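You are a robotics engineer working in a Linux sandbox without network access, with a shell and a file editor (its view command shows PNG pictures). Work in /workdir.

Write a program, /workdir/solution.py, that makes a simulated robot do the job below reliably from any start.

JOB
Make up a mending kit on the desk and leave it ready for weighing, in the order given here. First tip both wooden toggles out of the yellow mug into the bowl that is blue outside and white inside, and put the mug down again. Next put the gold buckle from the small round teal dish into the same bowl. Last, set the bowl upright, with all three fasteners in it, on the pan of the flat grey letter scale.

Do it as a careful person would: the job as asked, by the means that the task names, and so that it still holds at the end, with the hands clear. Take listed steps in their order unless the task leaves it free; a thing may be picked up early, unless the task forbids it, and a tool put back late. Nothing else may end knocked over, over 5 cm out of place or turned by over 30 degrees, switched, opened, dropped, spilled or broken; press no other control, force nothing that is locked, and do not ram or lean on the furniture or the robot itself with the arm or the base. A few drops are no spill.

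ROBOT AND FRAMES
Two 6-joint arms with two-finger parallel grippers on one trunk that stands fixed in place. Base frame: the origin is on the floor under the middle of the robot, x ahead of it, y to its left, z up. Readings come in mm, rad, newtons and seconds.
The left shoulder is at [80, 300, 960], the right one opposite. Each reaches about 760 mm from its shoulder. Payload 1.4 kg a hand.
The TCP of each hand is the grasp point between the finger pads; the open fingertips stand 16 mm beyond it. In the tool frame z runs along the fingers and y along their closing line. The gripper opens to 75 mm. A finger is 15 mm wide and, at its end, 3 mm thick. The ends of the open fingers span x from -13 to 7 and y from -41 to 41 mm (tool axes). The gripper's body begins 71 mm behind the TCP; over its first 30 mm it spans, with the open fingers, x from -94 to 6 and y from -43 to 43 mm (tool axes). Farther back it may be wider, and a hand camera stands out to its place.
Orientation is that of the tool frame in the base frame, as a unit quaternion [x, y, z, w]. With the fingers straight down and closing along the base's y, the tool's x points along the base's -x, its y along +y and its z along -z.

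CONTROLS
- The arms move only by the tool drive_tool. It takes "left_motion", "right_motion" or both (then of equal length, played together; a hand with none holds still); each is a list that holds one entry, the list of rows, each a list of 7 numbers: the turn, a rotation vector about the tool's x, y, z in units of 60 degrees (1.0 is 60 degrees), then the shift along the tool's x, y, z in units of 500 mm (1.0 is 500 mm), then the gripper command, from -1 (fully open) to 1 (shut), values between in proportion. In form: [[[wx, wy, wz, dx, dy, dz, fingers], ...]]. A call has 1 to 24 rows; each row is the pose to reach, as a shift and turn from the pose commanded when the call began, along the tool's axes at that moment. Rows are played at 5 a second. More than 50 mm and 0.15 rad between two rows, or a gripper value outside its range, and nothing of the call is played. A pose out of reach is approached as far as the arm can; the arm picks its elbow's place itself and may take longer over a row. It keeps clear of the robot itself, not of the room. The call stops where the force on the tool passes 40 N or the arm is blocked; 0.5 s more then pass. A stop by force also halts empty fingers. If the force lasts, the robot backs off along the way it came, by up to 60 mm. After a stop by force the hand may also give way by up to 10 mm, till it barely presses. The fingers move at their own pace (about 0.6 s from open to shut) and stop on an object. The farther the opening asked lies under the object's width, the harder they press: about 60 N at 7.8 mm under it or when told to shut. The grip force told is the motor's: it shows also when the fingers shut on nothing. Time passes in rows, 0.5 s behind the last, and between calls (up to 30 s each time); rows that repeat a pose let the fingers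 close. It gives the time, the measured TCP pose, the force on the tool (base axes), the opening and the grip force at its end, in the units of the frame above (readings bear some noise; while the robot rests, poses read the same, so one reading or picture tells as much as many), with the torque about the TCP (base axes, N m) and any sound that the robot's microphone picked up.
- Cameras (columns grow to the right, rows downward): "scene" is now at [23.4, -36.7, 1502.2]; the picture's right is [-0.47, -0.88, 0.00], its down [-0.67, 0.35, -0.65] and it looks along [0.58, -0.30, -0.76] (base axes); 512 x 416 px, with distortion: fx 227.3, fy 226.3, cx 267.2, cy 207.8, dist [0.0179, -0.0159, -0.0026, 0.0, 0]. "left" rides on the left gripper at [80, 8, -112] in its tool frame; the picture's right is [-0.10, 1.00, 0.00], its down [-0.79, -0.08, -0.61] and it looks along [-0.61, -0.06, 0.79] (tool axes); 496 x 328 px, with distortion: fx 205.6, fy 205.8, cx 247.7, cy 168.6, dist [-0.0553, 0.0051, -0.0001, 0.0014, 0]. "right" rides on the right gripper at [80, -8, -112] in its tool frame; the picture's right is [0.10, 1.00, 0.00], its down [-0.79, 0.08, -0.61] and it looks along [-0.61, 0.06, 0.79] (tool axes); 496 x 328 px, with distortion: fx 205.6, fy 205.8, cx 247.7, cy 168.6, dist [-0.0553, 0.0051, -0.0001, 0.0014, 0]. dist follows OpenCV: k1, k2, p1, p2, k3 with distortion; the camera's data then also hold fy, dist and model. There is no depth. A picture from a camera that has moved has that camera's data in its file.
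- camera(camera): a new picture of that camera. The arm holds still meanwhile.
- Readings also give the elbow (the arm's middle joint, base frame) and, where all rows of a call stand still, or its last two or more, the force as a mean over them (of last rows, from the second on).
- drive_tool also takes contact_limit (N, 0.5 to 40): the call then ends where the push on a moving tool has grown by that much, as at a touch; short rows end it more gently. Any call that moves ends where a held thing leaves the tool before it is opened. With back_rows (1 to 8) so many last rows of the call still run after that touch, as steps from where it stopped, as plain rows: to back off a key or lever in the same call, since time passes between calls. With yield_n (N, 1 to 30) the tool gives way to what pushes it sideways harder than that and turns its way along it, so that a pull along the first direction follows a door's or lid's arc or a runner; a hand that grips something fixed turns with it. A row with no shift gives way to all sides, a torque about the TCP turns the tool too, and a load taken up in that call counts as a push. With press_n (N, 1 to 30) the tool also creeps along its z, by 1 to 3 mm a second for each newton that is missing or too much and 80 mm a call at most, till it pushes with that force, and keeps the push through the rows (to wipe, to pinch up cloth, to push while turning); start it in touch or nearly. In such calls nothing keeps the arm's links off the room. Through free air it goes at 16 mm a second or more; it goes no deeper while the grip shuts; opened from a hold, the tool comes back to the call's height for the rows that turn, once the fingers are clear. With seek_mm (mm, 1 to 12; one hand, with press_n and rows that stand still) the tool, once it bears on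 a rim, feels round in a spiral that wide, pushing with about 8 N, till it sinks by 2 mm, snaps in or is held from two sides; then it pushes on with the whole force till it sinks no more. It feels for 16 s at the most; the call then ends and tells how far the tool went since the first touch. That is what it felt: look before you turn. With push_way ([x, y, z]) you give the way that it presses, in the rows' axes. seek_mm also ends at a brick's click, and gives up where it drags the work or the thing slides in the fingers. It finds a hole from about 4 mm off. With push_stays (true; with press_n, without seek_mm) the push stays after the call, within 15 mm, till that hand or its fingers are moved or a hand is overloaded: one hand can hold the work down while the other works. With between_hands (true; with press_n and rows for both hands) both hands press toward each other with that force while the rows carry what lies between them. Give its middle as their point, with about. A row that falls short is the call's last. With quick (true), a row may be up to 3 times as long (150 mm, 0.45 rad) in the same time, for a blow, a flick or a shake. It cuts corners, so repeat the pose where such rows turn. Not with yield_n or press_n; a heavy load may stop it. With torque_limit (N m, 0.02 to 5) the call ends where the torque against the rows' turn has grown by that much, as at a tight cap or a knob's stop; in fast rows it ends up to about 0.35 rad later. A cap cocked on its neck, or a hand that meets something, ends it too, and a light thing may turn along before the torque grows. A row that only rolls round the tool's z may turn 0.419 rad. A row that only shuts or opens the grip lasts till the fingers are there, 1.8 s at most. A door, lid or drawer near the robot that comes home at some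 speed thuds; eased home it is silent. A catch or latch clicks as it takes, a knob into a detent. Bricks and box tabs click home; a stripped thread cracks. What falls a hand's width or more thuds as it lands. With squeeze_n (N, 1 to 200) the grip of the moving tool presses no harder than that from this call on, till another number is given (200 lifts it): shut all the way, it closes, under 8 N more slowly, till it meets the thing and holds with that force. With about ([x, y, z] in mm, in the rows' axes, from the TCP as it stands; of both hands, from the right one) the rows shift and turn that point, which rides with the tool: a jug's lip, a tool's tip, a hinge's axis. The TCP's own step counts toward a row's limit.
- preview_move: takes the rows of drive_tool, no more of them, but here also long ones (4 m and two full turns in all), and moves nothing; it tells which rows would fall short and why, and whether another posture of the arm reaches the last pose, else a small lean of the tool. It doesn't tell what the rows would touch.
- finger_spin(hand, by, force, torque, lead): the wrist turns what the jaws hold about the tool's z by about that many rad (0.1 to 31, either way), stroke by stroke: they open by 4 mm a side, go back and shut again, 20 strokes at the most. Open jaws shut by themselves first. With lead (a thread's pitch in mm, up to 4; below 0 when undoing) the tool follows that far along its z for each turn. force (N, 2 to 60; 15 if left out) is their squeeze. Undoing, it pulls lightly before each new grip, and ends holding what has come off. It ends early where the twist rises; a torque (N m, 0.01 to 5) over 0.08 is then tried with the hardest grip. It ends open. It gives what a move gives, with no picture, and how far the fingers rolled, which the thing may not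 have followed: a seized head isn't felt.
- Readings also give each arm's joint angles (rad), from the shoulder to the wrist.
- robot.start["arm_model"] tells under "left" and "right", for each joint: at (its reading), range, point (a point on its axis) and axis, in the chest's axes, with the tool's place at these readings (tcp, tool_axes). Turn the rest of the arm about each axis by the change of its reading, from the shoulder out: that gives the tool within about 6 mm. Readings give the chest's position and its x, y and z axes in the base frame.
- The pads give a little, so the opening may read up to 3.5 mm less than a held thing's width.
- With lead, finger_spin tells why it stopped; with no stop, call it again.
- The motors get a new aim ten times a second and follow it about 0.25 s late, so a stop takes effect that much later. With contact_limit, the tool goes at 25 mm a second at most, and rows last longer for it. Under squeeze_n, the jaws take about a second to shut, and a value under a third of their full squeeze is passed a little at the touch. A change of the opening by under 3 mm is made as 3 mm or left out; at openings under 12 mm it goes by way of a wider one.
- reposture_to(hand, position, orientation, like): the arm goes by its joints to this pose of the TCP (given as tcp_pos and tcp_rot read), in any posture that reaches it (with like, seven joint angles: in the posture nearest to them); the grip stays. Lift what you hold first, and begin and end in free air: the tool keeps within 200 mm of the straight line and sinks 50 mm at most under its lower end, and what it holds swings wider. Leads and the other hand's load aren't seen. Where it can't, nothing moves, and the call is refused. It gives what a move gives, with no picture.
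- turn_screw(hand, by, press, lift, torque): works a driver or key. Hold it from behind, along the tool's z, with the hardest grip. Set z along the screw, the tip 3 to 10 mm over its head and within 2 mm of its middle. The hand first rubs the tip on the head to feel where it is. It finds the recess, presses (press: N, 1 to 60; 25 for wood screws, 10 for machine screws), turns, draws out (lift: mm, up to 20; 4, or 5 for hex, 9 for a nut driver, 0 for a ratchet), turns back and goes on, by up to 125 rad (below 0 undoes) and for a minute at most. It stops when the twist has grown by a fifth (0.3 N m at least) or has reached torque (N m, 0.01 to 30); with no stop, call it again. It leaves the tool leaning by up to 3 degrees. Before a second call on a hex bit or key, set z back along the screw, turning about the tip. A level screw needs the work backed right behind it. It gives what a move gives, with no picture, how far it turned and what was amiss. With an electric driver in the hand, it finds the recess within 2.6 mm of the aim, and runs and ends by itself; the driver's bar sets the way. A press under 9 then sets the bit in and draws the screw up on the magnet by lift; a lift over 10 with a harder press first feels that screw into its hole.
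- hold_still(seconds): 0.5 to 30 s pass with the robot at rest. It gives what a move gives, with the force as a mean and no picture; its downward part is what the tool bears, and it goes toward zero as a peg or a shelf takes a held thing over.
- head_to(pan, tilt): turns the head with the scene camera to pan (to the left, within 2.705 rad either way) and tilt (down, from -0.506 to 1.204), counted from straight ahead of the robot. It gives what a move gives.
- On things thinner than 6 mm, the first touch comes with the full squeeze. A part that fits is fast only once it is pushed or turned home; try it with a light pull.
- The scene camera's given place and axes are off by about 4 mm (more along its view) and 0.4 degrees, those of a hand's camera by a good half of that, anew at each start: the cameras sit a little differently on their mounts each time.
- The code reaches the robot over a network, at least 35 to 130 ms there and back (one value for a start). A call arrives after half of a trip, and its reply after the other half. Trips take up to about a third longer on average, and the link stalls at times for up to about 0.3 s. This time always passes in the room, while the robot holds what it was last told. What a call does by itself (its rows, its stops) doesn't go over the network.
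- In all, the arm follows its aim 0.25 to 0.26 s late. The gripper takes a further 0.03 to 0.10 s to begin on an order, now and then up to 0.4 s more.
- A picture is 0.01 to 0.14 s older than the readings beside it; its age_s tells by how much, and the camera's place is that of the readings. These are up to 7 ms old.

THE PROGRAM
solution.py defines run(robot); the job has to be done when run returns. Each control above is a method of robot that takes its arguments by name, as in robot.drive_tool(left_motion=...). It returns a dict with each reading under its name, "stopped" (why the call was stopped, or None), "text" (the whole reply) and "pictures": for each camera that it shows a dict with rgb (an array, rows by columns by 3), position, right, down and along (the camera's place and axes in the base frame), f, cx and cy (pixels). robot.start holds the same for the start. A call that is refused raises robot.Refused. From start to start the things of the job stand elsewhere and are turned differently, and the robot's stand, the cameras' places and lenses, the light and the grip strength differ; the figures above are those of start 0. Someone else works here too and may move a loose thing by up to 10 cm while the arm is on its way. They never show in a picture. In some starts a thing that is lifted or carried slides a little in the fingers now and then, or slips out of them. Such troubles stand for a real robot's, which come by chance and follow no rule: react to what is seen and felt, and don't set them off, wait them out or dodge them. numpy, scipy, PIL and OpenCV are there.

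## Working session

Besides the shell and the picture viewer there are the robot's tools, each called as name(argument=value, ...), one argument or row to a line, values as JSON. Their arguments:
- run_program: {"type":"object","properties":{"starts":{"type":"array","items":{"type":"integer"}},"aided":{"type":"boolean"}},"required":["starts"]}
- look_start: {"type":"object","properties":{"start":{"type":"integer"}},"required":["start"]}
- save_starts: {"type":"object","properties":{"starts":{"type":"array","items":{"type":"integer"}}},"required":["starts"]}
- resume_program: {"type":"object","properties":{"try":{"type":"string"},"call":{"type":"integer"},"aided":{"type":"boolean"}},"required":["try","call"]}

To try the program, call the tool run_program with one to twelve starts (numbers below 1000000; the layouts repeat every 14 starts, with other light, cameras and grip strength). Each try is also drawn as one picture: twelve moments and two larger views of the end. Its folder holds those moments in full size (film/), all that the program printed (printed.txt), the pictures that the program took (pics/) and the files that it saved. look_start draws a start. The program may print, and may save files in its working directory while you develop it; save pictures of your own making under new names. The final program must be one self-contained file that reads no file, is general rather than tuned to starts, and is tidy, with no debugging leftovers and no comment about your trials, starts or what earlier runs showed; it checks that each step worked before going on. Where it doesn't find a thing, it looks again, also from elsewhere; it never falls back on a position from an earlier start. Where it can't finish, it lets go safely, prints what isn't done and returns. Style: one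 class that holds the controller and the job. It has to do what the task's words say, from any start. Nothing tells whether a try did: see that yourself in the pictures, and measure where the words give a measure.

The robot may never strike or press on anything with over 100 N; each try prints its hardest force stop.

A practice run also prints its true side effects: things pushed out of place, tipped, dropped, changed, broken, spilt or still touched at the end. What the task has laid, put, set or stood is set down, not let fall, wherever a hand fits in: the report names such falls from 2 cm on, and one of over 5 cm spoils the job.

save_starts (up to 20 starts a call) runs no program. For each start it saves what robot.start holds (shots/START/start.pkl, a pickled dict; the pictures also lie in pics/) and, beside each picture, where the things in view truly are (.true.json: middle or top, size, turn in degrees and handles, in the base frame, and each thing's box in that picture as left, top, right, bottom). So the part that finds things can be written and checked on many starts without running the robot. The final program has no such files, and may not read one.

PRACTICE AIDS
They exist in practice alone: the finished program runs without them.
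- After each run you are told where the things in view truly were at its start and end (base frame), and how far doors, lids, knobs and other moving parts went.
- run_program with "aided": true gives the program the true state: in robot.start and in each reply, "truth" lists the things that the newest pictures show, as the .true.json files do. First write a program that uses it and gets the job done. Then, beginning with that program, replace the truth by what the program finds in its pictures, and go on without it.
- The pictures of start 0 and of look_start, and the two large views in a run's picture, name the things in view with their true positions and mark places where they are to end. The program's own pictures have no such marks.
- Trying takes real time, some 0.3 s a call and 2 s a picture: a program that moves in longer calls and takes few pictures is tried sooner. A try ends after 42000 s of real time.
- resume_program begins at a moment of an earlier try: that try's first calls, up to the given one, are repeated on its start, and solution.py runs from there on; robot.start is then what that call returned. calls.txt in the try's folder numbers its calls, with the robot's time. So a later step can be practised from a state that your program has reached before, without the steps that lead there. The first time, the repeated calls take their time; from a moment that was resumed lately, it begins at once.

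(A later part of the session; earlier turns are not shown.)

run_program(
  starts=[196,198,199,201,228],
  aided=true,
)

```text
start 196: the program ran to its end; ended at 163 s after 111 calls; force stops 0; side effects: none; picture: runs/035_start196/film.png
truly, at the start (base frame, mm): mug middle [564.0, -308.0, 807.0], turned -142.0 degrees; cereal bowl middle [438.0, -146.0, 794.0], turned -140.0 degrees; belt buckle middle [329.0, 16.0, 766.0], turned -142.0 degrees; letter scale pan top [691.0, -102.0, 778.0], turned -142.0 degrees; stitch selector middle [394.0, 281.0, 965.0], turned to 0.0 degrees (shut 0.0, open 70.0); winder spindle middle [450.0, 330.0, 1033.0], turned to 0.0 degrees (shut 0.0, open 360.0); sewing speed dial middle [394.0, 281.0, 875.0], turned to 0.0 degrees (shut 0.0, open 70.0); handwheel middle [495.0, 273.0, 975.0], turned to -0.0 degrees (shut 0.0, open 360.0); sewing machine middle [366.0, 436.0, 926.0], turned -52.0 degrees; sewing start key middle [235.0, 504.0, 950.0], slid to -0.0 (shut 0.0, open 3.0); thread spool middle [369.0, 240.0, 787.0], turned -99.0 degrees; sewing machine switch middle [403.0, 248.0, 795.0], turned to -0.0 degrees (shut 0.0, open 20.0); empty bobbin middle [315.0, 299.0, 766.0], turned -142.0 degrees; bobbin cover middle [226.0, 497.0, 830.0], slid to 0.0 (shut 0.0, open 28.0); wound bobbin middle [235.0, 503.0, 822.0], turned -142.0 degrees; trinket dish middle [329.0, 16.0, 771.0], turned -142.0 degrees
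truly, at the end (base frame, mm): mug middle [568.0, -307.0, 807.0], turned -140.0 degrees; cereal bowl middle [701.0, -101.0, 812.0], turned -136.0 degrees; wooden toggle middle [720.0, -112.0, 791.0], turned 69.0 degrees; wooden toggle middle [680.0, -101.0, 791.0], turned 94.0 degrees; belt buckle middle [704.0, -103.0, 788.0], turned 69.0 degrees; letter scale pan top [691.0, -102.0, 778.0], turned -142.0 degrees; stitch selector middle [394.0, 281.0, 965.0], turned to 0.0 degrees (shut 0.0, open 70.0); winder spindle middle [450.0, 330.0, 1033.0], turned to 0.0 degrees (shut 0.0, open 360.0); letter scale middle [680.0, -88.0, 769.0], turned -142.0 degrees; letter scale tare button middle [583.0, -55.0, 779.0], slid to -0.0 (shut 0.0, open 2.0); sewing speed dial middle [394.0, 281.0, 875.0], turned to 0.0 degrees (shut 0.0, open 70.0); handwheel middle [495.0, 273.0, 975.0], turned to -0.0 degrees (shut 0.0, open 360.0); sewing machine middle [366.0, 436.0, 926.0], turned -52.0 degrees; sewing start key middle [235.0, 504.0, 950.0], slid to -0.0 (shut 0.0, open 3.0); thread spool middle [369.0, 240.0, 787.0], turned -99.0 degrees; sewing machine switch middle [403.0, 248.0, 795.0], turned to -0.0 degrees (shut 0.0, open 20.0)
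truly, parts that move: stitch selector turns from 0 (shut) to 70 (open) degrees: 0 at the start, 0 to 0 on the way, 0 at the end; winder spindle turns from 0 (shut) to 360 (open) degrees: 0 at the start, 0 to 0 on the way, 0 at the end; sewing speed dial turns from 0 (shut) to 70 (open) degrees: 0 at the start, 0 to 0 on the way, 0 at the end; handwheel turns from 0 (shut) to 360 (open) degrees: -0 at the start, -0 to -0 on the way, -0 at the end; sewing start key slides from 0 (shut) to 3 (open) mm: -0 at the start, -0 to -0 on the way, -0 at the end; sewing machine switch turns from 0 (shut) to 20 (open) degrees: -0 at the start, -0 to -0 on the way, -0 at the end; bobbin cover slides from 0 (shut) to 28 (open) mm: 0 at the start, 0 to 0 on the way, 0 at the end; letter scale tare button slides from 0 (shut) to 2 (open) mm: -0 at the start, -0 to -0 on the way, -0 at the end
DROP bowl row 18 [ 652. -111.  802.] tilt 0
Trouble: test drop
The mending kit stands on the scale.

start 198: the program ran to its end; ended at 300 s after 206 calls; force stops 0; side effects: none; picture: runs/035_start198/film.png
truly, at the start (base frame, mm): mug middle [581.0, -204.0, 807.0], turned -140.0 degrees; cereal bowl middle [411.0, -40.0, 794.0], turned -62.0 degrees; belt buckle middle [338.0, 114.0, 766.0], turned -140.0 degrees; letter scale pan top [703.0, 5.0, 778.0], turned -140.0 degrees; thread spool middle [372.0, 338.0, 787.0], turned -97.0 degrees; sewing machine switch middle [406.0, 347.0, 795.0], turned to -0.0 degrees (shut 0.0, open 20.0); stitch selector middle [396.0, 380.0, 965.0], turned to -0.0 degrees (shut 0.0, open 70.0); empty bobbin middle [317.0, 396.0, 766.0], turned -140.0 degrees; handwheel middle [498.0, 375.0, 975.0], turned to -0.0 degrees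 (shut 0.0, open 360.0); trinket dish middle [338.0, 114.0, 771.0], turned -140.0 degrees; sewing machine middle [365.0, 534.0, 926.0], turned -50.0 degrees; letter scale tare button middle [595.0, 49.0, 779.0], slid to -0.0 (shut 0.0, open 2.0); stapler middle [743.0, 270.0, 776.0], turned -130.0 degrees; stapler arm middle [742.0, 268.0, 801.0], turned to -0.0 degrees (shut 0.0, open 9.0); letter scale middle [692.0, 18.0, 769.0], turned -140.0 degrees
truly, at the end (base frame, mm): mug middle [585.0, -202.0, 807.0], turned -139.0 degrees; cereal bowl middle [525.0, 60.0, 802.0], turned -32.0 degrees; wooden toggle middle [509.0, 75.0, 778.0], turned -118.0 degrees; wooden toggle middle [523.0, 76.0, 780.0], turned -120.0 degrees; belt buckle middle [522.0, 52.0, 783.0], turned -176.0 degrees; letter scale pan top [703.0, 5.0, 778.0], turned -140.0 degrees; thread spool middle [372.0, 338.0, 787.0], turned -97.0 degrees; sewing speed dial middle [396.0, 380.0, 875.0], turned to 0.0 degrees (shut 0.0, open 70.0); stitch selector middle [396.0, 380.0, 965.0], turned to -0.0 degrees (shut 0.0, open 70.0); empty bobbin middle [317.0, 396.0, 766.0], turned -140.0 degrees; trinket dish middle [335.0, 116.0, 771.0], turned -138.0 degrees; sewing machine middle [365.0, 534.0, 926.0], turned -50.0 degrees; letter scale tare button middle [595.0, 49.0, 779.0], slid to -0.0 (shut 0.0, open 2.0); letter scale middle [692.0, 18.0, 769.0], turned -140.0 degrees; sewing machine cord middle [654.0, 493.0, 775.0]; stapler middle [743.0, 270.0, 776.0], turned -130.0 degrees
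truly, parts that move: sewing machine switch turns from 0 (shut) to 20 (open) degrees: -0 at the start, -0 to -0 on the way, -0 at the end; stitch selector turns from 0 (shut) to 70 (open) degrees: -0 at the start, -0 to -0 on the way, -0 at the end; handwheel turns from 0 (shut) to 360 (open) degrees: -0 at the start, -0 to -0 on the way, -0 at the end; letter scale tare button slides from 0 (shut) to 2 (open) mm: -0 at the start, -0 to -0 on the way, -0 at the end; stapler arm turns from 0 (shut) to 9 (open) degrees: -0 at the start, -0 to -0 on the way, -0 at the end; charger contact 1 slides from 0 (shut) to 4 (open) mm: -0 at the start, -0 to -0 on the way, -0 at the end; charger contact 2 slides from 0 (shut) to 4 (open) mm: -0 at the start, -0 to -0 on the way, -0 at the end; sewing speed dial turns from 0 (shut) to 70 (open) degrees: 0 at the start, 0 to 0 on the way, 0 at the end
Trouble: the left arm stopped: out of reach, approached as far as the arm can: row 1 (row 1: the arm can't take that pose from this posture; short by 0.0 mm and 0.052 rad)
DROP bowl row 13 [515.  58. 798.] tilt 0
Trouble: test drop
Trouble: the bowl does not show from close by
Trouble: the bowl does not show from close by
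Trouble: the bowl does not show from close by
Trouble: the bowl does not show from close by
Trouble: the bowl does not show from close by
Not done: set the bowl on the scale

start 199: the program ran to its end; ended at 227 s after 147 calls; force stops 0; side effects: none; picture: runs/035_start199/film.png
truly, at the start (base frame, mm): mug middle [542.0, -210.0, 807.0], turned -177.0 degrees; cereal bowl middle [505.0, -16.0, 794.0], turned 137.0 degrees; belt buckle middle [536.0, 190.0, 766.0], turned -177.0 degrees; letter scale pan top [765.0, -115.0, 778.0], turned -177.0 degrees; trinket dish middle [536.0, 190.0, 771.0], turned -177.0 degrees; thread spool middle [697.0, 350.0, 787.0], turned -134.0 degrees; sewing machine switch middle [730.0, 337.0, 795.0], turned to -0.0 degrees (shut 0.0, open 20.0); stitch selector middle [741.0, 369.0, 965.0], turned to 0.0 degrees (shut 0.0, open 70.0); ink pad middle [582.0, -589.0, 766.0], turned -87.0 degrees; rubber stamp middle [662.0, -584.0, 794.0], turned -87.0 degrees; flat battery middle [754.0, -453.0, 766.0], turned -173.0 degrees; battery charger middle [784.0, -357.0, 776.0], turned -87.0 degrees; flat battery middle [756.0, -481.0, 766.0], turned 178.0 degrees; charger contact 1 middle [811.0, -322.0, 790.0], slid to -0.0 (shut 0.0, open 4.0); charger contact 2 middle [813.0, -344.0, 790.0], slid to -0.0 (shut 0.0, open 4.0); handwheel middle [820.0, 305.0, 975.0], turned to -0.0 degrees (shut 0.0, open 360.0)
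truly, at the end (base frame, mm): mug middle [526.0, -143.0, 807.0], turned 177.0 degrees; cereal bowl middle [754.0, -124.0, 812.0], turned 146.0 degrees; wooden toggle middle [766.0, -109.0, 791.0], turned -46.0 degrees; wooden toggle middle [736.0, -127.0, 794.0], turned -51.0 degrees; belt buckle middle [754.0, -138.0, 788.0], turned 48.0 degrees; letter scale pan top [765.0, -115.0, 778.0], turned -177.0 degrees; letter scale middle [764.0, -97.0, 769.0], turned -177.0 degrees; trinket dish middle [536.0, 190.0, 771.0], turned -177.0 degrees; letter scale tare button middle [704.0, -15.0, 779.0], slid to -0.0 (shut 0.0, open 2.0); charger contact 1 middle [811.0, -322.0, 790.0], slid to -0.0 (shut 0.0, open 4.0); charger contact 2 middle [813.0, -344.0, 790.0], slid to -0.0 (shut 0.0, open 4.0); battery charger middle [784.0, -357.0, 776.0], turned -87.0 degrees; charger contact 3 middle [814.0, -366.0, 790.0], slid to -0.0 (shut 0.0, open 4.0); charger contact 4 middle [815.0, -388.0, 790.0], slid to -0.0 (shut 0.0, open 4.0); thread spool middle [697.0, 350.0, 787.0], turned -134.0 degrees; sewing machine switch middle [730.0, 337.0, 795.0], turned to -0.0 degrees (shut 0.0, open 20.0)
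truly, parts that move: sewing machine switch turns from 0 (shut) to 20 (open) degrees: -0 at the start, -0 to -0 on the way, -0 at the end; stitch selector turns from 0 (shut) to 70 (open) degrees: 0 at the start, 0 to 0 on the way, 0 at the end; charger contact 1 slides from 0 (shut) to 4 (open) mm: -0 at the start, -0 to -0 on the way, -0 at the end; charger contact 2 slides from 0 (shut) to 4 (open) mm: -0 at the start, -0 to -0 on the way, -0 at the end; handwheel turns from 0 (shut) to 360 (open) degrees: -0 at the start, -0 to -0 on the way, -0 at the end; letter scale tare button slides from 0 (shut) to 2 (open) mm: -0 at the start, -0 to -0 on the way, -0 at the end; charger contact 3 slides from 0 (shut) to 4 (open) mm: -0 at the start, -0 to -0 on the way, -0 at the end; charger contact 4 slides from 0 (shut) to 4 (open) mm: -0 at the start, -0 to -0 on the way, -0 at the end
DROP bowl row 14 [633. -42. 796.] tilt 0
Trouble: test drop
The mending kit stands on the scale.

start 201: the program ran to its end; ended at 232 s after 149 calls; force stops 0; side effects: none; picture: runs/035_start201/film.png
truly, at the start (base frame, mm): mug middle [622.0, -290.0, 807.0], turned -140.0 degrees; cereal bowl middle [472.0, -142.0, 794.0], turned -95.0 degrees; belt buckle middle [379.0, 28.0, 766.0], turned -140.0 degrees; letter scale pan top [744.0, -81.0, 778.0], turned -140.0 degrees; sewing speed dial middle [436.0, 294.0, 875.0], turned to 0.0 degrees (shut 0.0, open 70.0); empty bobbin middle [357.0, 310.0, 766.0], turned -140.0 degrees; thread spool middle [412.0, 252.0, 787.0], turned -97.0 degrees; stitch selector middle [436.0, 294.0, 965.0], turned to 0.0 degrees (shut 0.0, open 70.0); sewing machine switch middle [446.0, 261.0, 795.0], turned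 to -0.0 degrees (shut 0.0, open 20.0); sewing machine middle [405.0, 448.0, 926.0], turned -50.0 degrees; handwheel middle [538.0, 289.0, 975.0], turned to -0.0 degrees (shut 0.0, open 360.0); trinket dish middle [379.0, 28.0, 771.0], turned -140.0 degrees; winder spindle middle [491.0, 344.0, 1033.0], turned to 0.0 degrees (shut 0.0, open 360.0); bobbin cover middle [263.0, 505.0, 830.0], slid to 0.0 (shut 0.0, open 28.0); wound bobbin middle [271.0, 512.0, 822.0], turned -140.0 degrees; presser foot middle [302.0, 538.0, 848.0], slid to -0.0 (shut 0.0, open 6.0)
truly, at the end (base frame, mm): mug middle [627.0, -288.0, 807.0], turned -134.0 degrees; cereal bowl middle [742.0, -79.0, 812.0], turned -82.0 degrees; wooden toggle middle [734.0, -94.0, 791.0], turned -164.0 degrees; wooden toggle middle [736.0, -72.0, 797.0], turned 102.0 degrees; belt buckle middle [757.0, -86.0, 794.0], turned 75.0 degrees; letter scale pan top [744.0, -81.0, 778.0], turned -140.0 degrees; thread spool middle [412.0, 252.0, 787.0], turned -97.0 degrees; letter scale tare button middle [635.0, -36.0, 779.0], slid to -0.0 (shut 0.0, open 2.0); letter scale middle [733.0, -67.0, 769.0], turned -140.0 degrees; trinket dish middle [379.0, 27.0, 771.0], turned -140.0 degrees; sewing machine middle [405.0, 448.0, 926.0], turned -50.0 degrees; handwheel middle [538.0, 289.0, 975.0], turned to -0.0 degrees (shut 0.0, open 360.0); winder spindle middle [491.0, 344.0, 1033.0], turned to 0.0 degrees (shut 0.0, open 360.0); bobbin cover middle [263.0, 505.0, 830.0], slid to 0.0 (shut 0.0, open 28.0); wound bobbin middle [271.0, 512.0, 822.0], turned -140.0 degrees; charger contact 1 middle [905.0, -219.0, 790.0], slid to -0.0 (shut 0.0, open 4.0)
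truly, parts that move: sewing speed dial turns from 0 (shut) to 70 (open) degrees: 0 at the start, 0 to 0 on the way, 0 at the end; stitch selector turns from 0 (shut) to 70 (open) degrees: 0 at the start, 0 to 0 on the way, 0 at the end; sewing machine switch turns from 0 (shut) to 20 (open) degrees: -0 at the start, -0 to -0 on the way, -0 at the end; handwheel turns from 0 (shut) to 360 (open) degrees: -0 at the start, -0 to -0 on the way, -0 at the end; winder spindle turns from 0 (shut) to 360 (open) degrees: 0 at the start, 0 to 0 on the way, 0 at the end; bobbin cover slides from 0 (shut) to 28 (open) mm: 0 at the start, 0 to 0 on the way, 0 at the end; presser foot slides from 0 (shut) to 6 (open) mm: -0 at the start, -0 to -0 on the way, -0 at the end; letter scale tare button slides from 0 (shut) to 2 (open) mm: -0 at the start, -0 to -0 on the way, -0 at the end
Trouble: the right arm stopped: out of reach, approached as far as the arm can: row 4 (row 4: the arm would meet the other arm; short by 4.0 mm and 0.0 rad)
DROP bowl row 15 [ 610. -120.  798.] tilt 1
Trouble: test drop
The mending kit stands on the scale.

start 228: the program ran to its end; ended at 329 s after 208 calls; force stops 0; side effects: none; picture: runs/035_start228/film.png
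truly, at the start (base frame, mm): mug middle [669.0, 262.0, 807.0], turned -89.0 degrees; cereal bowl middle [490.0, 250.0, 794.0], turned 135.0 degrees; belt buckle middle [268.0, 271.0, 766.0], turned -89.0 degrees; letter scale pan top [581.0, 488.0, 778.0], turned -89.0 degrees; trinket dish middle [268.0, 271.0, 771.0], turned -89.0 degrees; stitch selector middle [97.0, 483.0, 965.0], turned to 0.0 degrees (shut 0.0, open 70.0); handwheel middle [164.0, 559.0, 975.0], turned to -0.0 degrees (shut 0.0, open 360.0); letter scale tare button middle [479.0, 431.0, 779.0], slid to -0.0 (shut 0.0, open 2.0); winder spindle middle [92.0, 557.0, 1033.0], turned to 0.0 degrees (shut 0.0, open 360.0); sewing machine middle [-43.0, 554.0, 926.0], turned 1.0 degrees; letter scale middle [564.0, 488.0, 769.0], turned -89.0 degrees; stapler middle [399.0, 684.0, 776.0], turned -79.0 degrees; stapler arm middle [399.0, 683.0, 801.0], turned to -0.0 degrees (shut 0.0, open 9.0)
truly, at the end (base frame, mm): mug middle [644.0, 284.0, 807.0], turned 130.0 degrees; cereal bowl middle [573.0, 479.0, 812.0], turned -180.0 degrees; wooden toggle middle [538.0, 496.0, 801.0], turned -33.0 degrees; wooden toggle middle [560.0, 490.0, 791.0], turned -116.0 degrees; belt buckle middle [575.0, 471.0, 788.0], turned -26.0 degrees; letter scale pan top [581.0, 488.0, 778.0], turned -89.0 degrees; letter scale tare button middle [479.0, 431.0, 779.0], slid to -0.0 (shut 0.0, open 2.0); letter scale middle [564.0, 488.0, 769.0], turned -89.0 degrees; stapler arm middle [399.0, 683.0, 801.0], turned to -0.0 degrees (shut 0.0, open 9.0); stapler middle [399.0, 684.0, 776.0], turned -79.0 degrees; battery charger middle [823.0, 499.0, 776.0], turned 1.0 degrees; trinket dish middle [266.0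, 272.0, 771.0], turned -89.0 degrees; handwheel middle [164.0, 559.0, 975.0], turned to -0.0 degrees (shut 0.0, open 360.0); thread spool middle [427.0, 732.0, 1227.0], turned -9.0 degrees; thread spool middle [456.0, 770.0, 1227.0], turned -47.0 degrees; stitch selector middle [97.0, 483.0, 965.0], turned to 0.0 degrees (shut 0.0, open 70.0)
truly, parts that move: stitch selector turns from 0 (shut) to 70 (open) degrees: 0 at the start, 0 to 0 on the way, 0 at the end; handwheel turns from 0 (shut) to 360 (open) degrees: -0 at the start, -0 to -0 on the way, -0 at the end; letter scale tare button slides from 0 (shut) to 2 (open) mm: -0 at the start, -0 to -0 on the way, -0 at the end; winder spindle turns from 0 (shut) to 360 (open) degrees: 0 at the start, 0 to 0 on the way, 0 at the end; stapler arm turns from 0 (shut) to 9 (open) degrees: -0 at the start, -0 to -0 on the way, -0 at the end; charger contact 1 slides from 0 (shut) to 4 (open) mm: -0 at the start, -0 to -0 on the way, -0 at the end; charger contact 2 slides from 0 (shut) to 4 (open) mm: -0 at the start, -0 to -0 on the way, -0 at the end; charger contact 3 slides from 0 (shut) to 4 (open) mm: -0 at the start, -0 to -0 on the way, -0 at the end
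Trouble: the left hand cannot get at the mug
DROP bowl row 14 [591. 410. 829.] tilt 0
Trouble: test drop
The mending kit stands on the scale.
```

```bash
cd /workdir && ls && wc -l src/*.py dev/*.py && cat build.sh && cat odd.sh && ./odd.sh 035
```

```text
brief.sh
build.sh
dev
ed.py
mk_resume.py
mk_steps.py
mk_steps1.py
mont.py
odd.sh
pics
replay.py
runs
shots
show.py
solution.py
src
src_ctx4
src_ctx6a
src_ctx7a
src_ctx7b
src_ctx8a
src_ctx9a
start0
t_all.py
t_area.py
t_buck.py
t_bw.py
t_dbg.py
t_err.py
t_err2.py
t_fall.py
t_g2.py
t_gauge.py
t_geo.py
t_gold.py
t_hand.py
t_in.py
t_keep.py
t_lay.py
t_lie.py
t_log.py
t_loss.py
t_m4.py
t_mock.py
t_mugness.py
t_off.py
t_p4.py
t_pinch.py
t_plan.py
t_plan2.py
t_plan3.py
t_prof.py
t_rep.py
t_rim.py
t_room.py
t_scene.py
t_seq.py
t_starts.py
t_sync.py
t_tmp.py
t_tmp2.py
t_up.py
t_yaw.py
truth.py
v
   374 src/a_head.py
   130 src/b_motion.py
   455 src/c_see.py
   249 src/d_plan.py
   372 src/e_job.py
    26 dev/b1.py
    97 dev/base.py
    18 dev/drop.py
    18 dev/e1.py
    44 dev/e2.py
    22 dev/e3.py
    20 dev/exp1.py
    22 dev/exp2.py
    32 dev/plan.py
    11 dev/stop.py
   104 dev/tail.py
    74 dev/vis.py
    38 dev/x1.py
    26 dev/x2.py
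  2132 total
#!/bin/bash
# ./build.sh | ./build.sh dev | ./build.sh dev "'buckle',3,25"
cd /workdir; cat src/a_head.py src/b_motion.py src/c_see.py src/d_plan.py src/e_job.py > solution.py
[ "$1" = dev ] && cat dev/tail.py >> solution.py
[ -n "$2" ] && cat dev/drop.py >> solution.py && echo "_DROP = ($2)" >> solution.py
python3 -c "import ast;ast.parse(open('/workdir/solution.py').read())" && wc -l solution.py
#!/bin/bash
# only the unusual lines of dev logs
for d in runs/$1*; do [ -f $d/log.txt ] || continue; echo "== $d $(grep END $d/log.txt)"; awk '/^PICK/{first=1} /INHAND/{if(first){first=0;next}} /INHAND|MOVED|STOP|LET GO|SOUND|buckle False/{print} /GAUGE.*\[0\.[0-5][0-9]*\]/{print} /contents/{c=c" "$2$3} END{print "  contents" c}' $d/log.txt | cut -c1-150; done
== runs/035_start196 END t 163.2 calls 111
#71 GAUGE [ 1. -0. -1.] [ 3. -2.  3.] tcp at [  1. -70.  52.] [0.17] tilt 2 true 1
LET GO 73
#96 GAUGE [-0. -3. -1.] [-2. -2. -3.] tcp at [-40.  54.  54.] [0.12] tilt 2 true 1
#102 GAUGE [ 2. -1. -2.] [-1. -0. -2.] tcp at [-42.  52.  54.] [0.16] tilt 0 true 1
  contents (519,0) (396,469)
== runs/035_start198 END t 299.8 calls 206
LET GO 64
  MOVED #67 buckle [-11.  13.  -2.] tcp-to-it 63
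  MOVED #68 bowl [13. 97.  0.] tcp-to-it 240
  MOVED #68 buckle [17. 92.  0.] tcp-to-it 250
  INHAND #89 bowl tilt-off 12 loc [55. 49. 52.] w 44.9
LET GO 89
LET GO 118
LET GO 139
LET GO 159
LET GO 180
LET GO 200
  contents (614,0) (414,584)
== runs/035_start199 END t 226.9 calls 147
  MOVED #51 mug [6. 2. 1.] tcp-to-it 51
  MOVED #99 buckle [-6. -1.  1.] tcp-to-it 75
LET GO 104
  MOVED #107 mug [-25.  69.   0.] tcp-to-it 176
#130 GAUGE [-5.  0.  0.] [-2.  0. -1.] tcp at [-38.  59.  56.] [0.0] tilt 1 true 1
  contents (592,0) (456,335)
== runs/035_start201 END t 232.0 calls 149
LET GO 50
LET GO 110
#133 GAUGE [-4.  1.  2.] [-4.  0. -0.] tcp at [-38.  59.  54.] [0.0] tilt 2 true 2
  contents (543,0) (530,0) (571,0) (520,0) (410,794)
== runs/035_start228 END t 328.4 calls 208
LET GO 31
  INHAND #70 mug tilt-off 4 loc [53. 17. -4.] w 7.8
LET GO 160
  MOVED #202 buckle [ -9.  -5. -14.] tcp-to-it 55
  contents (0,0) (0,0) (0,0) (513,0) (509,350)
```

```bash
cd /workdir && cat src/a_head.py src/b_motion.py
```

```text
"""Make up a mending kit: toggles and buckle into the bowl, the bowl onto the scale.

Lengths are in mm and angles in rad. Poses are 4 x 4 matrices in the base frame. The frame of
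a thing has its origin under the thing's middle and z upward; the mug's x points to its handle.
"""
import contextlib
import re

import cv2
import numpy as np
from scipy.optimize import minimize
from scipy.spatial.transform import Rotation

rad = np.radians
HANDS = ('left', 'right')

# The arms. Joints are counted as on the right arm, the wrist's swing from its middle.
ARM_BASE = {'left': np.array([60., 300., 960.]), 'right': np.array([60., -300., 960.])}
JOINT_AXES = (2, 1, 1, 1, 0, 2)
LINKS = np.array([[20., 0, 0], [0, 0, 264], [-60, 0, 245], [0, 0, 74], [0, 0, 0],
                  [43.9, 0, 166.2]])
JOINT_LOW = np.array([-2.5, -1.535, 0.42, -1.535, -1.535, -2.059])
JOINT_HIGH = np.array([2.5, 2.059, 3.054, 1.535, 1.535, 2.059])
STIFFNESS = np.array([80e3, 80e3, 80e3, 10e3, 10e3, 10e3])      # N mm per rad
FRICTION_PLAY = rad([0.18, 0.5, 0.4, 0.45, 0.25, 0.3])
OFFSET_SPREAD = rad([1.3, 1.1, 1.3, 2.5, 2.2, 3.5])             # of true against read angles
ROW_LIMITS = (48., 0.145)                                       # shift and turn of one row
FULL_OPENING, WORK_OPENING, SHUT = 75., 46., 1.5
FINGER_TIP = 16.
HAND_CAMERA = np.array([80., 0., -112.])
HAND_BALLS = np.array([(x, y, -86, 16) for x in (-9, -44, -79) for y in (-38, 0, 38)]
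                      + [(-44, 0, -125, 36), (-44, 0, -166, 42), (80, 0, -112, 26),
                         (40, 0, -108, 14)], float)              # x, y, z, radius in tool axes
FINGER_BALLS = np.array([(-3., 4, 9, 7), (-3, 6, -15, 9), (-27, 6, -17, 9), (-3, 10, -45, 10),
                         (-52, 10, -41, 10), (-82, 10, -58, 10)])       # y counted from the pad
PLATE_FRONT, PLATE_TOP = 165., 835.                             # the plate that bears the arms
BASE_RADIUS, BASE_TOP = 60., 1010.

# The things.
DESK = 760.
LITTER = 20.                                        # room for small things that lie about
RIMS = {'mug': (37.8, 95.), 'bowl': (74., 68.), 'dish': (54., 22.)}     # radius, height
WALLS = {'mug': np.array([(36.3, 1), (38, 14), (39, 35), (39.3, 94)]),
         'bowl': np.array([(33, 0), (37, 7), (49.6, 18), (57.3, 26), (64.3, 36), (70, 48),
                           (75, 67.5)])}
INNER_COLOURS = {'mug': 'plain', 'bowl': 'plain', 'dish': 'teal'}
OUTER_COLOURS = {'mug': 'yellow', 'bowl': 'navy'}
MUG_RADIUS, MUG_HEIGHT = 39., 95.
YAWS = rad(np.arange(0, 360, 2))                    # the ways that the mug's handle may point
HANDLE = np.array([(40., 70), (52, 80), (63, 74), (71, 55), (66, 35), (54, 20), (40, 14)])
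BOWL_FLOOR, DISH_FLOOR, DISH_FLOOR_RADIUS = 7., 4., 39.
BUCKLE_SIZE = (32., 24.)
PINCH_ROOM = 8.                                     # between the buckle and each open finger
TOGGLE_AREA, BUCKLE_AREA = 260., 300.               # as they show from above, in square mm
SCALE_SIZE, SCALE_HEIGHT, PAN_SHIFT = (220., 170.), 18., 18.
WEIGHTS = {'mug': (3.2, 45.), 'bowl': (3., 30.), 'buckle': (0., 2.)}    # N, height of its centre
LIFT = 25.                                          # of a thing, to try the hold
FIRST_TILT, LAST_TILT = rad(60), rad(132)           # of the mug, on its way over the bowl
LAYING = ((108, 0, 104), (64, 0, 102), (20, 8, 62), (0, 12, 22))    # out, ahead, up from the bowl
WIDEST_GRIPS = {'mug': 30., 'bowl': 20., 'buckle': 42.}
IMPOSSIBLE = 100.                                   # the cost of a plan that cannot be followed

# Where the estimate keeps the error of each camera and the place of each round thing.
SLOTS = {'scene': np.arange(0, 6), 'left': np.arange(6, 12), 'right': np.arange(12, 18),
         'mug': np.arange(18, 20), 'bowl': np.arange(20, 22), 'dish': np.arange(22, 24)}


def turn(axis, angle):
    """Poses that turn about the x, y or z axis (0, 1, 2), one for each angle."""
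    angle = np.asarray(angle, float)
    result = np.tile(np.eye(4), angle.shape + (1, 1))
    i, j = (axis + 1) % 3, (axis + 2) % 3
    result[..., i, i] = result[..., j, j] = np.cos(angle)
    result[..., j, i] = np.sin(angle)
    result[..., i, j] = -np.sin(angle)
    return result


def shift(x, y, z):
    """Poses that shift by x, y and z."""
    offset = np.stack(np.broadcast_arrays(x, y, z), -1)
    result = np.tile(np.eye(4), offset.shape[:-1] + (1, 1))
    result[..., :3, 3] = offset
    return result


def pose_from(rotation, position):
    result = shift(*position)
    result[:3, :3] = rotation.as_matrix()
    return result


def nudged(error):
    """The pose of a small shift and turn, given as six numbers."""
    return pose_from(Rotation.from_rotvec(error[3:]), error[:3])


def rotation_vector(pose):
    return Rotation.from_matrix(pose[:3, :3]).as_rotvec()


def straight_line(start, goal, longest, widest):
    """Poses that lead from a start to a goal, in steps of a longest shift and a widest turn."""
    change = np.linalg.solve(start, goal)
    whole = np.r_[change[:3, 3], rotation_vector(change)]
    count = int(max(np.linalg.norm(whole[:3]) / longest, np.linalg.norm(whole[3:]) / widest)) + 1
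    return [start @ nudged(whole * (i + 1) / count) for i in range(count)]


def fingers_down(bearing, lean):
    """The tool pointing down, leaning forward along a bearing, its camera behind it."""
    return turn(2, bearing) @ turn(1, np.pi - np.asarray(lean))


def way_in(tools, back=50, height=15):
    """For each grasp, the pose from which the tool goes into it, and the grasp itself."""
    return np.stack([shift(0, 0, height) @ tools @ shift(0, 0, -back), tools], -3)


def way_down(tools, height):
    return np.stack([shift(0, 0, height) @ tools, tools], -3)


def cheapest(costs, choices):
    best = np.argmin(costs)
    return costs[best], choices[best]


def other_than(hand):
    return HANDS[hand == 'left']


def carried(pose, points):
    """Points given in a pose's frame, in the base frame."""
    return points @ np.swapaxes(pose[..., :3, :3], -1, -2) + pose[..., None, :3, 3]


def ring(radius, height, count=24):
    angle = np.linspace(0, 2 * np.pi, count, endpoint=False)
    return np.stack([radius * np.cos(angle), radius * np.sin(angle), np.full(count, height)], 1)


def combinations(*choices):
    return [grid.ravel() for grid in np.meshgrid(*choices, indexing='ij')]


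def bearing_of(vector):
    return np.arctan2(vector[..., 1], vector[..., 0])


def elevation(vector):
    return np.arctan2(vector[2], np.hypot(*vector[:2]))


def wrapped(angle):
    return (angle + np.pi) % (2 * np.pi) - np.pi


def ramp(value, zero, one):
    return np.clip((value - zero) / (one - zero), 0, 1)


def corner_distance(beside, above):
    """Distance from a solid, given how far points lie beside it and above it."""
    return (np.hypot(np.maximum(beside, 0), np.maximum(above, 0))
            + np.minimum(np.maximum(beside, above), 0))


def arm_frames(hand, joints):
    """The frames of the six joints and of the tool."""
    frames, frame = [], shift(*ARM_BASE[hand])
    for i, axis in enumerate(JOINT_AXES):
        frames.append(frame @ turn(axis, joints[..., i]))
        frame = frames[-1] @ shift(*LINKS[i])
    return frames + [frame]


def tool_at(hand, joints):
    return arm_frames(hand, joints)[-1]


def joints_for(hand, tool):
    """Joint angles for tool poses; beyond its reach the elbow comes out under its limit."""
    x_axis, y_axis, z_axis = (tool[..., :3, i] for i in range(3))
    wrist = tool[..., :3, 3] - tool[..., :3, :3] @ LINKS[5] - ARM_BASE[hand]
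    base = np.arctan2(wrist[..., 1], wrist[..., 0])
    cos, sin = np.cos(base), np.sin(base)
    swing = np.arcsin(np.clip(z_axis[..., 0] * sin - z_axis[..., 1] * cos, -1, 1))
    pitch = np.arctan2(z_axis[..., 0] * cos + z_axis[..., 1] * sin, z_axis[..., 2])
    out = np.hypot(wrist[..., 0], wrist[..., 1]) - LINKS[0, 0] - LINKS[3, 2] * np.sin(pitch)
    up = wrist[..., 2] - LINKS[3, 2] * np.cos(pitch)
    upper, fore = np.linalg.norm(LINKS[1:3], axis=1)
    bend = np.arccos(np.clip((out ** 2 + up ** 2 - upper ** 2 - fore ** 2) / (2 * upper * fore),
                             -1, 1))
    shoulder = np.arctan2(out, up) - np.arctan2(fore * np.sin(bend), upper + fore * np.cos(bend))
    elbow = bend - np.arctan2(LINKS[2, 0], LINKS[2, 2])
    swing_axis = np.stack([np.cos(pitch) * cos, np.cos(pitch) * sin, -np.sin(pitch)], -1)
    roll = np.arctan2(-(swing_axis * y_axis).sum(-1), (swing_axis * x_axis).sum(-1))
    return np.stack([base, shoulder, elbow, wrapped(pitch - shoulder - elbow), swing, roll], -1)


def twist(hand, tools):
    """How far the wrist is swung and rolled at the end of each row of tool poses."""
    return np.linalg.norm(joints_for(hand, tools[:, -1])[:, 4:], axis=1)


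def outline(name):
    """Points on the outside of a thing, in its own frame."""
    if name == 'mug':
        rings = [ring(MUG_RADIUS, z, 16) for z in np.linspace(0, MUG_HEIGHT, 4)]
        return np.vstack(rings + [np.insert(HANDLE[1:-1] + (5, 0), 1, 0, axis=1)])
    if name == 'bowl':
        return np.vstack([ring(radius, z, 20) for radius, z in WALLS[name]])
    return ring(np.hypot(*BUCKLE_SIZE) / 2, 0, 8)


def wall_line(name, eye):
    """A closed line round the part of a vessel's outer wall that shows from a point."""
    radii, heights = WALLS[name].T
    run, end = (np.arange(18) + 0.5) / 9 - 1, np.ones(18)
    z = np.interp(np.r_[-end, run, end, -run], (-1, 1), heights[[0, -1]])
    radius, flare = (np.interp(z, heights, part) for part in (radii, np.gradient(radii, heights)))
    half = np.arccos(np.clip((radius + flare * (eye[2] - z)) / np.hypot(*eye[:2]), -0.9, 0.9))
    angle = bearing_of(eye) + half * np.r_[run, end, -run, -end]
    return np.stack([radius * np.cos(angle), radius * np.sin(angle), z], 1)


def lines_of(name, eye):
    """The closed lines that a round thing shows from a point in its frame, by their colours."""
    radius, height = RIMS[name]
    slope, lines = elevation(eye - (0, 0, height)), {}
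    if slope > rad(7 if name == 'bowl' else 11):
        lines[INNER_COLOURS[name]] = ring(radius, height, 72)
    if name in WALLS and slope < rad(55 if name == 'mug' else 14) and np.linalg.norm(eye) < 450:
        lines[OUTER_COLOURS[name]] = wall_line(name, eye)
    return lines


def handle_grasp(lean):
    """The tool with its pads on the sides of the mug's handle, leaning toward the mug."""
    return shift(66, 0, 61) @ fingers_down(np.pi, lean)


def rim_grasp(side, lean):
    """The tool with its pads on the mug's wall, leaning along it to one side (1 or -1)."""
    return shift(37.5, 0, 81) @ fingers_down(side * np.pi / 2, lean)


def bowl_grasp(side, lean):
    """The tool with its pads flat on the bowl's wall, leaning along it to one side (1 or -1)."""
    return (shift(69.5, -7 * side, 52) @ turn(1, rad(15) - 0.09 * lean)
            @ fingers_down(side * np.pi / 2, lean))


def tipping_poses(bowl, bearing, lip, rise, last):
    """The mug tilting toward a bearing over the bowl. Its lip, at an angle from the handle, sinks
    with its wall just above the bowl's rim, and may rise toward the end to give the hand room."""
    tilts = FIRST_TILT + (last - FIRST_TILT) * np.linspace(0, 1, 19)
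    height = (bowl[2, 3] + RIMS['bowl'][1] + np.maximum(16 + 50 / np.tan(tilts), -8)
              + np.maximum(rise - 90 * (last - tilts), 0))
    return (shift(bowl[0, 3], bowl[1, 3], height) @ turn(2, bearing) @ shift(-25, 0, 0)
            @ turn(1, tilts) @ shift(-MUG_RADIUS, 0, -MUG_HEIGHT) @ turn(2, -lip))


def fallen_pose(x, y, bearing, tilt, side):
    """The mug with its middle over a place, tilted toward a bearing. It rests on the desk, and
    so does its handle, on one side (1 or -1)."""
    tilt = np.clip(tilt, rad(45), rad(90))
    roll = side * (np.arccos(min((MUG_RADIUS + 38 / np.tan(tilt)) / 75, 1)) + rad(6))
    height = MUG_RADIUS * np.sin(tilt) + MUG_HEIGHT / 2 * np.cos(tilt)
    return (shift(x, y, DESK + height) @ turn(2, bearing) @ turn(1, tilt) @ turn(2, roll)
            @ shift(0, 0, -MUG_HEIGHT / 2))


def upright(pose):
    return pose[2, 2] > np.cos(rad(25))


def project(view, camera, points):
    """Pixels of points in a picture taken from a camera pose; far off where there are none."""
    local = (np.asarray(points, float) - camera[:3, 3]) @ camera[:3, :3]
    depth = np.maximum(local[..., 2], 1.)
    x, y = local[..., 0] / depth, local[..., 1] / depth
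    k1, k2, p1, p2, k3 = view.get('dist', np.zeros(5))
    r2 = np.minimum(x * x + y * y, 3.)
    gain = 1 + r2 * (k1 + r2 * (k2 + r2 * k3))
    x, y = (x * gain + 2 * p1 * x * y + p2 * (r2 + 2 * x * x) * (r2 < 3),
            y * gain + 2 * p2 * x * y + p1 * (r2 + 2 * y * y) * (r2 < 3))
    pixels = np.stack([view['cx'] + view['f'] * x, view['cy'] + view.get('fy', view['f']) * y], -1)
    return np.clip(pixels, -5000, 5000)


def sample(image, pixels):
    """An image's values at a two-dimensional array of pixels; zero outside of it."""
    return cv2.remap(image, pixels.astype(np.float32), None, cv2.INTER_LINEAR)


def paint(image, pixels, value):
    """Fill the convex hull of some pixels."""
    hull = cv2.convexHull(np.round(pixels * 16).astype(np.int32))
    cv2.fillConvexPoly(image, hull, value, shift=4)


def colour_layers(rgb):
    """How much each pixel belongs to each colour, with the cast judged from the wood in view."""
    smooth = cv2.GaussianBlur(rgb.astype(np.float32), (0, 0), 0.7)
    red, blue = (np.log((smooth[..., i] + 6) / (smooth[..., 1] + 6)) for i in (0, 2))
    wood = (red > 0.25) & (red < 0.75) & (blue < -0.3) & (blue > -0.9)
    if wood.mean() > 0.05:
        red -= np.clip(np.median(red[wood]) - 0.43, -0.1, 0.1)
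        blue -= np.clip(np.median(blue[wood]) + 0.54, -0.12, 0.12)
    return {
        'smooth': smooth,
        'light': np.log(smooth[..., 1] + 6),
        'red': red,
        'blue': blue,
        'plain': (ramp(red, 0.28, 0.17) * ramp(red, -0.22, -0.12)
                  * ramp(blue, -0.62, -0.42) * ramp(blue, 0.2, 0.08)),
        'yellow': (ramp(-blue - 1.3 * red, 0.15, 0.4) * ramp(red, -0.05, 0.05)
                   * ramp(blue, -0.45, -0.6)),
        'teal': ramp(red, -0.08, -0.22) * ramp(blue, -0.45, -0.3) * ramp(blue, 0.3, 0.15),
        'navy': ramp(blue, -0.25, 0.1),
        'wood': ramp(red, 0.17, 0.28) * ramp(-blue - 1.3 * red, 0.5, 0.25),
        'gold': np.clip(-blue - np.maximum(1.3 * red, -0.7 * red), -0.5, 1.),
    }


def stencil(half, step, angle=0.):
    """Coordinates of a square grid, along and across a direction."""
    count = int(np.ceil(half / step))
    x, y = np.mgrid[-count:count + 1, -count:count + 1] * float(step)
    return x * np.cos(angle) + y * np.sin(angle), y * np.cos(angle) - x * np.sin(angle)


def beyond(size, along, across):
    """How far points lie outside of a rectangle round the origin."""
    return np.maximum(np.abs(along) - size[0] / 2, np.abs(across) - size[1] / 2)


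def share(layer, free, shape, doubt=0.12):
    """At each place, the mean of a layer under a shape; lower where little of that is seen."""
    kernel = (shape / shape.sum()).astype(np.float32)
    total, seen = (cv2.filter2D(image, -1, kernel, borderType=cv2.BORDER_CONSTANT)
                   for image in (layer * free, free))
    return total / (seen + doubt) * (1 + doubt)


def peak(score):
    return np.unravel_index(np.argmax(score), score.shape)


class MendingKit:
    """The controller and the job. A step that goes wrong raises RuntimeError and is redone."""

    def __init__(self, robot):
        self.robot = robot
        self.reading = robot.start
        spread = np.concatenate([[4, 4, 6], [0.007] * 3, OFFSET_SPREAD, OFFSET_SPREAD, [1e3] * 6])
        self.estimate = np.zeros(len(spread))
        self.covariance = np.diag(spread ** 2)
        self.things = {}                # poses of the things as last seen or set down
        self.mug_place = None           # where the mug was last seen standing
        self.held = dict.fromkeys(HANDS)        # name of a held thing and its pose in the tool
        self.buckle_in_dish = shift(0, 0, DISH_FLOOR)       # None while it lies elsewhere
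        self.handle_signs = np.zeros(len(YAWS))     # what speaks for each of YAWS
        self.sent = {hand: self.read_tool(hand) for hand in HANDS}
        self.aim = {hand: self.read_joints(hand) for hand in HANDS}
        self.home = dict(self.aim)
        self.opening = {hand: min(self.width(hand), FULL_OPENING) for hand in HANDS}
        self.play = {hand: np.zeros(6) for hand in HANDS}
        self.trim = {hand: np.zeros(6) for hand in HANDS}
        self.looked_from = dict(self.aim)
        self.at_work = set()            # hands that have left their first place
        self.mishaps = dict.fromkeys(HANDS, 0)      # how often a hand has failed in this step

    # ------------------------------------------------------------------ readings and motion

    def read_tool(self, hand):
        return pose_from(Rotation.from_quat(self.reading[hand + '_tcp_rot']),
                         self.reading[hand + '_tcp_pos'])

    def read_joints(self, hand):
        return joints_for(hand, self.read_tool(hand))

    def width(self, hand):
        return self.reading[hand + '_gripper_width']

    def offsets(self, hand):
        return self.estimate[SLOTS[hand]]

    def joints(self, hand):
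        """The true joint angles, as far as the pictures have told them."""
        return self.read_joints(hand) + self.offsets(hand)

    def tool(self, hand):
        return tool_at(hand, self.joints(hand))

    def sag(self, hand, joints, load):
        """How far the joints give way under a held thing."""
        if load is None:
            return np.zeros_like(joints)
        weight, height = WEIGHTS[load[0]]
        *frames, tool = arm_frames(hand, joints)
        centre = (tool @ load[1] @ shift(0, 0, height))[..., :3, 3]
        torques = [(np.cross(centre - frame[..., :3, 3], (0, 0, -weight))
                    * frame[..., :3, axis]).sum(-1) for frame, axis in zip(frames, JOINT_AXES)]
        return np.stack(torques, -1) / STIFFNESS

    def drive(self, hand, poses):
        fingers = 1 - 2 * self.opening[hand] / FULL_OPENING
        rows = [[*map(float, rotation_vector(step) / rad(60)), *map(float, step[:3, 3] / 500),
                 float(fingers)] for step in np.linalg.solve(self.sent[hand], poses)]
        self.reading = self.robot.drive_tool(**{hand + '_motion': [rows]})
        self.sent[hand] = poses[-1]

    def send(self, hand, commands):
        """Play commanded joint angles as rows, one each and more where they lie far apart.
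        From a row that falls short, the arm goes back to the row before."""
        poses, low = [self.sent[hand]], JOINT_LOW - (0, 0, 0.08, 0, 0, 0)
        for goal in tool_at(hand, np.clip(commands, low, JOINT_HIGH)):
            poses += straight_line(poses[-1], goal, *ROW_LIMITS)
        for batch in np.array_split(np.array(poses[1:]), (len(poses) + 18) // 20):
            way = [self.sent[hand], *batch]
            self.drive(hand, batch)
            short = re.search(r'out of reach.*?row (\d+).*', self.reading['text'])
            trouble = self.reading['stopped'] or short and short[0]
            if trouble:
                self.take_up_stop(hand)
                if not self.reading['stopped']:
                    back = straight_line(self.sent[hand], way[int(short[1]) - 1], *ROW_LIMITS)
                    self.drive(hand, np.array(back[:3]))
                    self.take_up_stop(hand)
                raise RuntimeError(f'the {hand} arm stopped: {trouble}')

    def take_up_stop(self, hand):
        """Go on from where the arm has come to rest. A stop makes that the commanded pose; at
        the end of its reach, the arm still hangs under the command by its load."""
        load = None if self.reading['stopped'] else self.held[hand]
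        self.aim[hand] = self.read_joints(hand)
        self.play[hand], self.trim[hand] = np.zeros(6), np.zeros(6)
        self.sent[hand] = tool_at(hand, self.aim[hand] - self.sag(hand, self.aim[hand], load))

    def anchor(self, hand):
        """Command the present pose outright, so that further rows count from a known one."""
        pose = self.sent[hand]
        with contextlib.suppress(self.robot.Refused):
            self.reading = self.robot.reposture_to(
                hand=hand, position=pose[:3, 3].tolist(),
                orientation=Rotation.from_matrix(pose[:3, :3]).as_quat().tolist(),
                like=list(map(float, self.reading[hand + '_joint angles'])))

    def follow(self, hand, path, pause=1):
        """Go through true joint angles, commanding ahead of the friction and the load."""
        path = np.vstack([path] + [path[-1]] * pause)
        sags = self.sag(hand, path, self.held[hand])
        commands = []
        for joints, sag in zip(path - self.offsets(hand), sags):
            change = joints - self.aim[hand]
            self.play[hand] = np.clip(self.play[hand] + change / 2, -FRICTION_PLAY, FRICTION_PLAY)
            self.trim[hand] = self.trim[hand] * np.exp(-np.abs(change) / 0.3)
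            self.aim[hand] = joints
            commands.append(joints - sag + self.play[hand] + self.trim[hand])
        self.send(hand, np.array(commands))

    def aimed_tool(self, hand):
        return tool_at(hand, self.aim[hand] + self.offsets(hand))

    def slide(self, hand, *goals, step=15., pause=1):
        """Move the tool along straight lines, by so many mm a row."""
        poses = [self.aimed_tool(hand)]
        for goal in goals:
            poses += straight_line(poses[-1], goal, step, step / 300)
        self.follow(hand, joints_for(hand, np.array(poses[1:])), pause)

    def lag(self, hand):
        """Where the tool is, counted from where it is aimed."""
        return (self.tool(hand) - self.aimed_tool(hand))[:3, 3]

    def settle(self, hand, tolerance=2.5):
        """Work off what is left between the aim and the readings: first the play that friction
        gives a joint, then, once the joint is free to follow, the rest."""
        for _ in range(4):
            if np.linalg.norm(self.lag(hand)) < tolerance:
                return
            left_over = self.aim[hand] - self.read_joints(hand)
            play = np.clip(self.play[hand] + 4 * left_over, -FRICTION_PLAY, FRICTION_PLAY)
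            following = np.abs(play - self.play[hand]) < 0.4 * FRICTION_PLAY
            self.trim[hand] = np.clip(self.trim[hand] + 0.8 * left_over * following, -0.04, 0.04)
            self.play[hand] = play
            self.follow(hand, [self.aim[hand] + self.offsets(hand)])

    def touch_down(self, hand):
        """Go down till the fingertips bear on something, as the tool's lag tells."""
        for _ in range(5):
            missing = 11 - self.lag(hand)[2]
            if missing < 2:
                return
            self.slide(hand, shift(0, 0, -min(missing, 9)) @ self.aimed_tool(hand), step=4)
        raise RuntimeError(f'the {hand} hand feels nothing under its fingers')

    def fingers(self, hand, opening, pause=3):
        """Open or shut the gripper where it is."""
        self.opening[hand] = opening
        self.send(hand, np.tile(joints_for(hand, self.sent[hand]), (pause, 1)))
```

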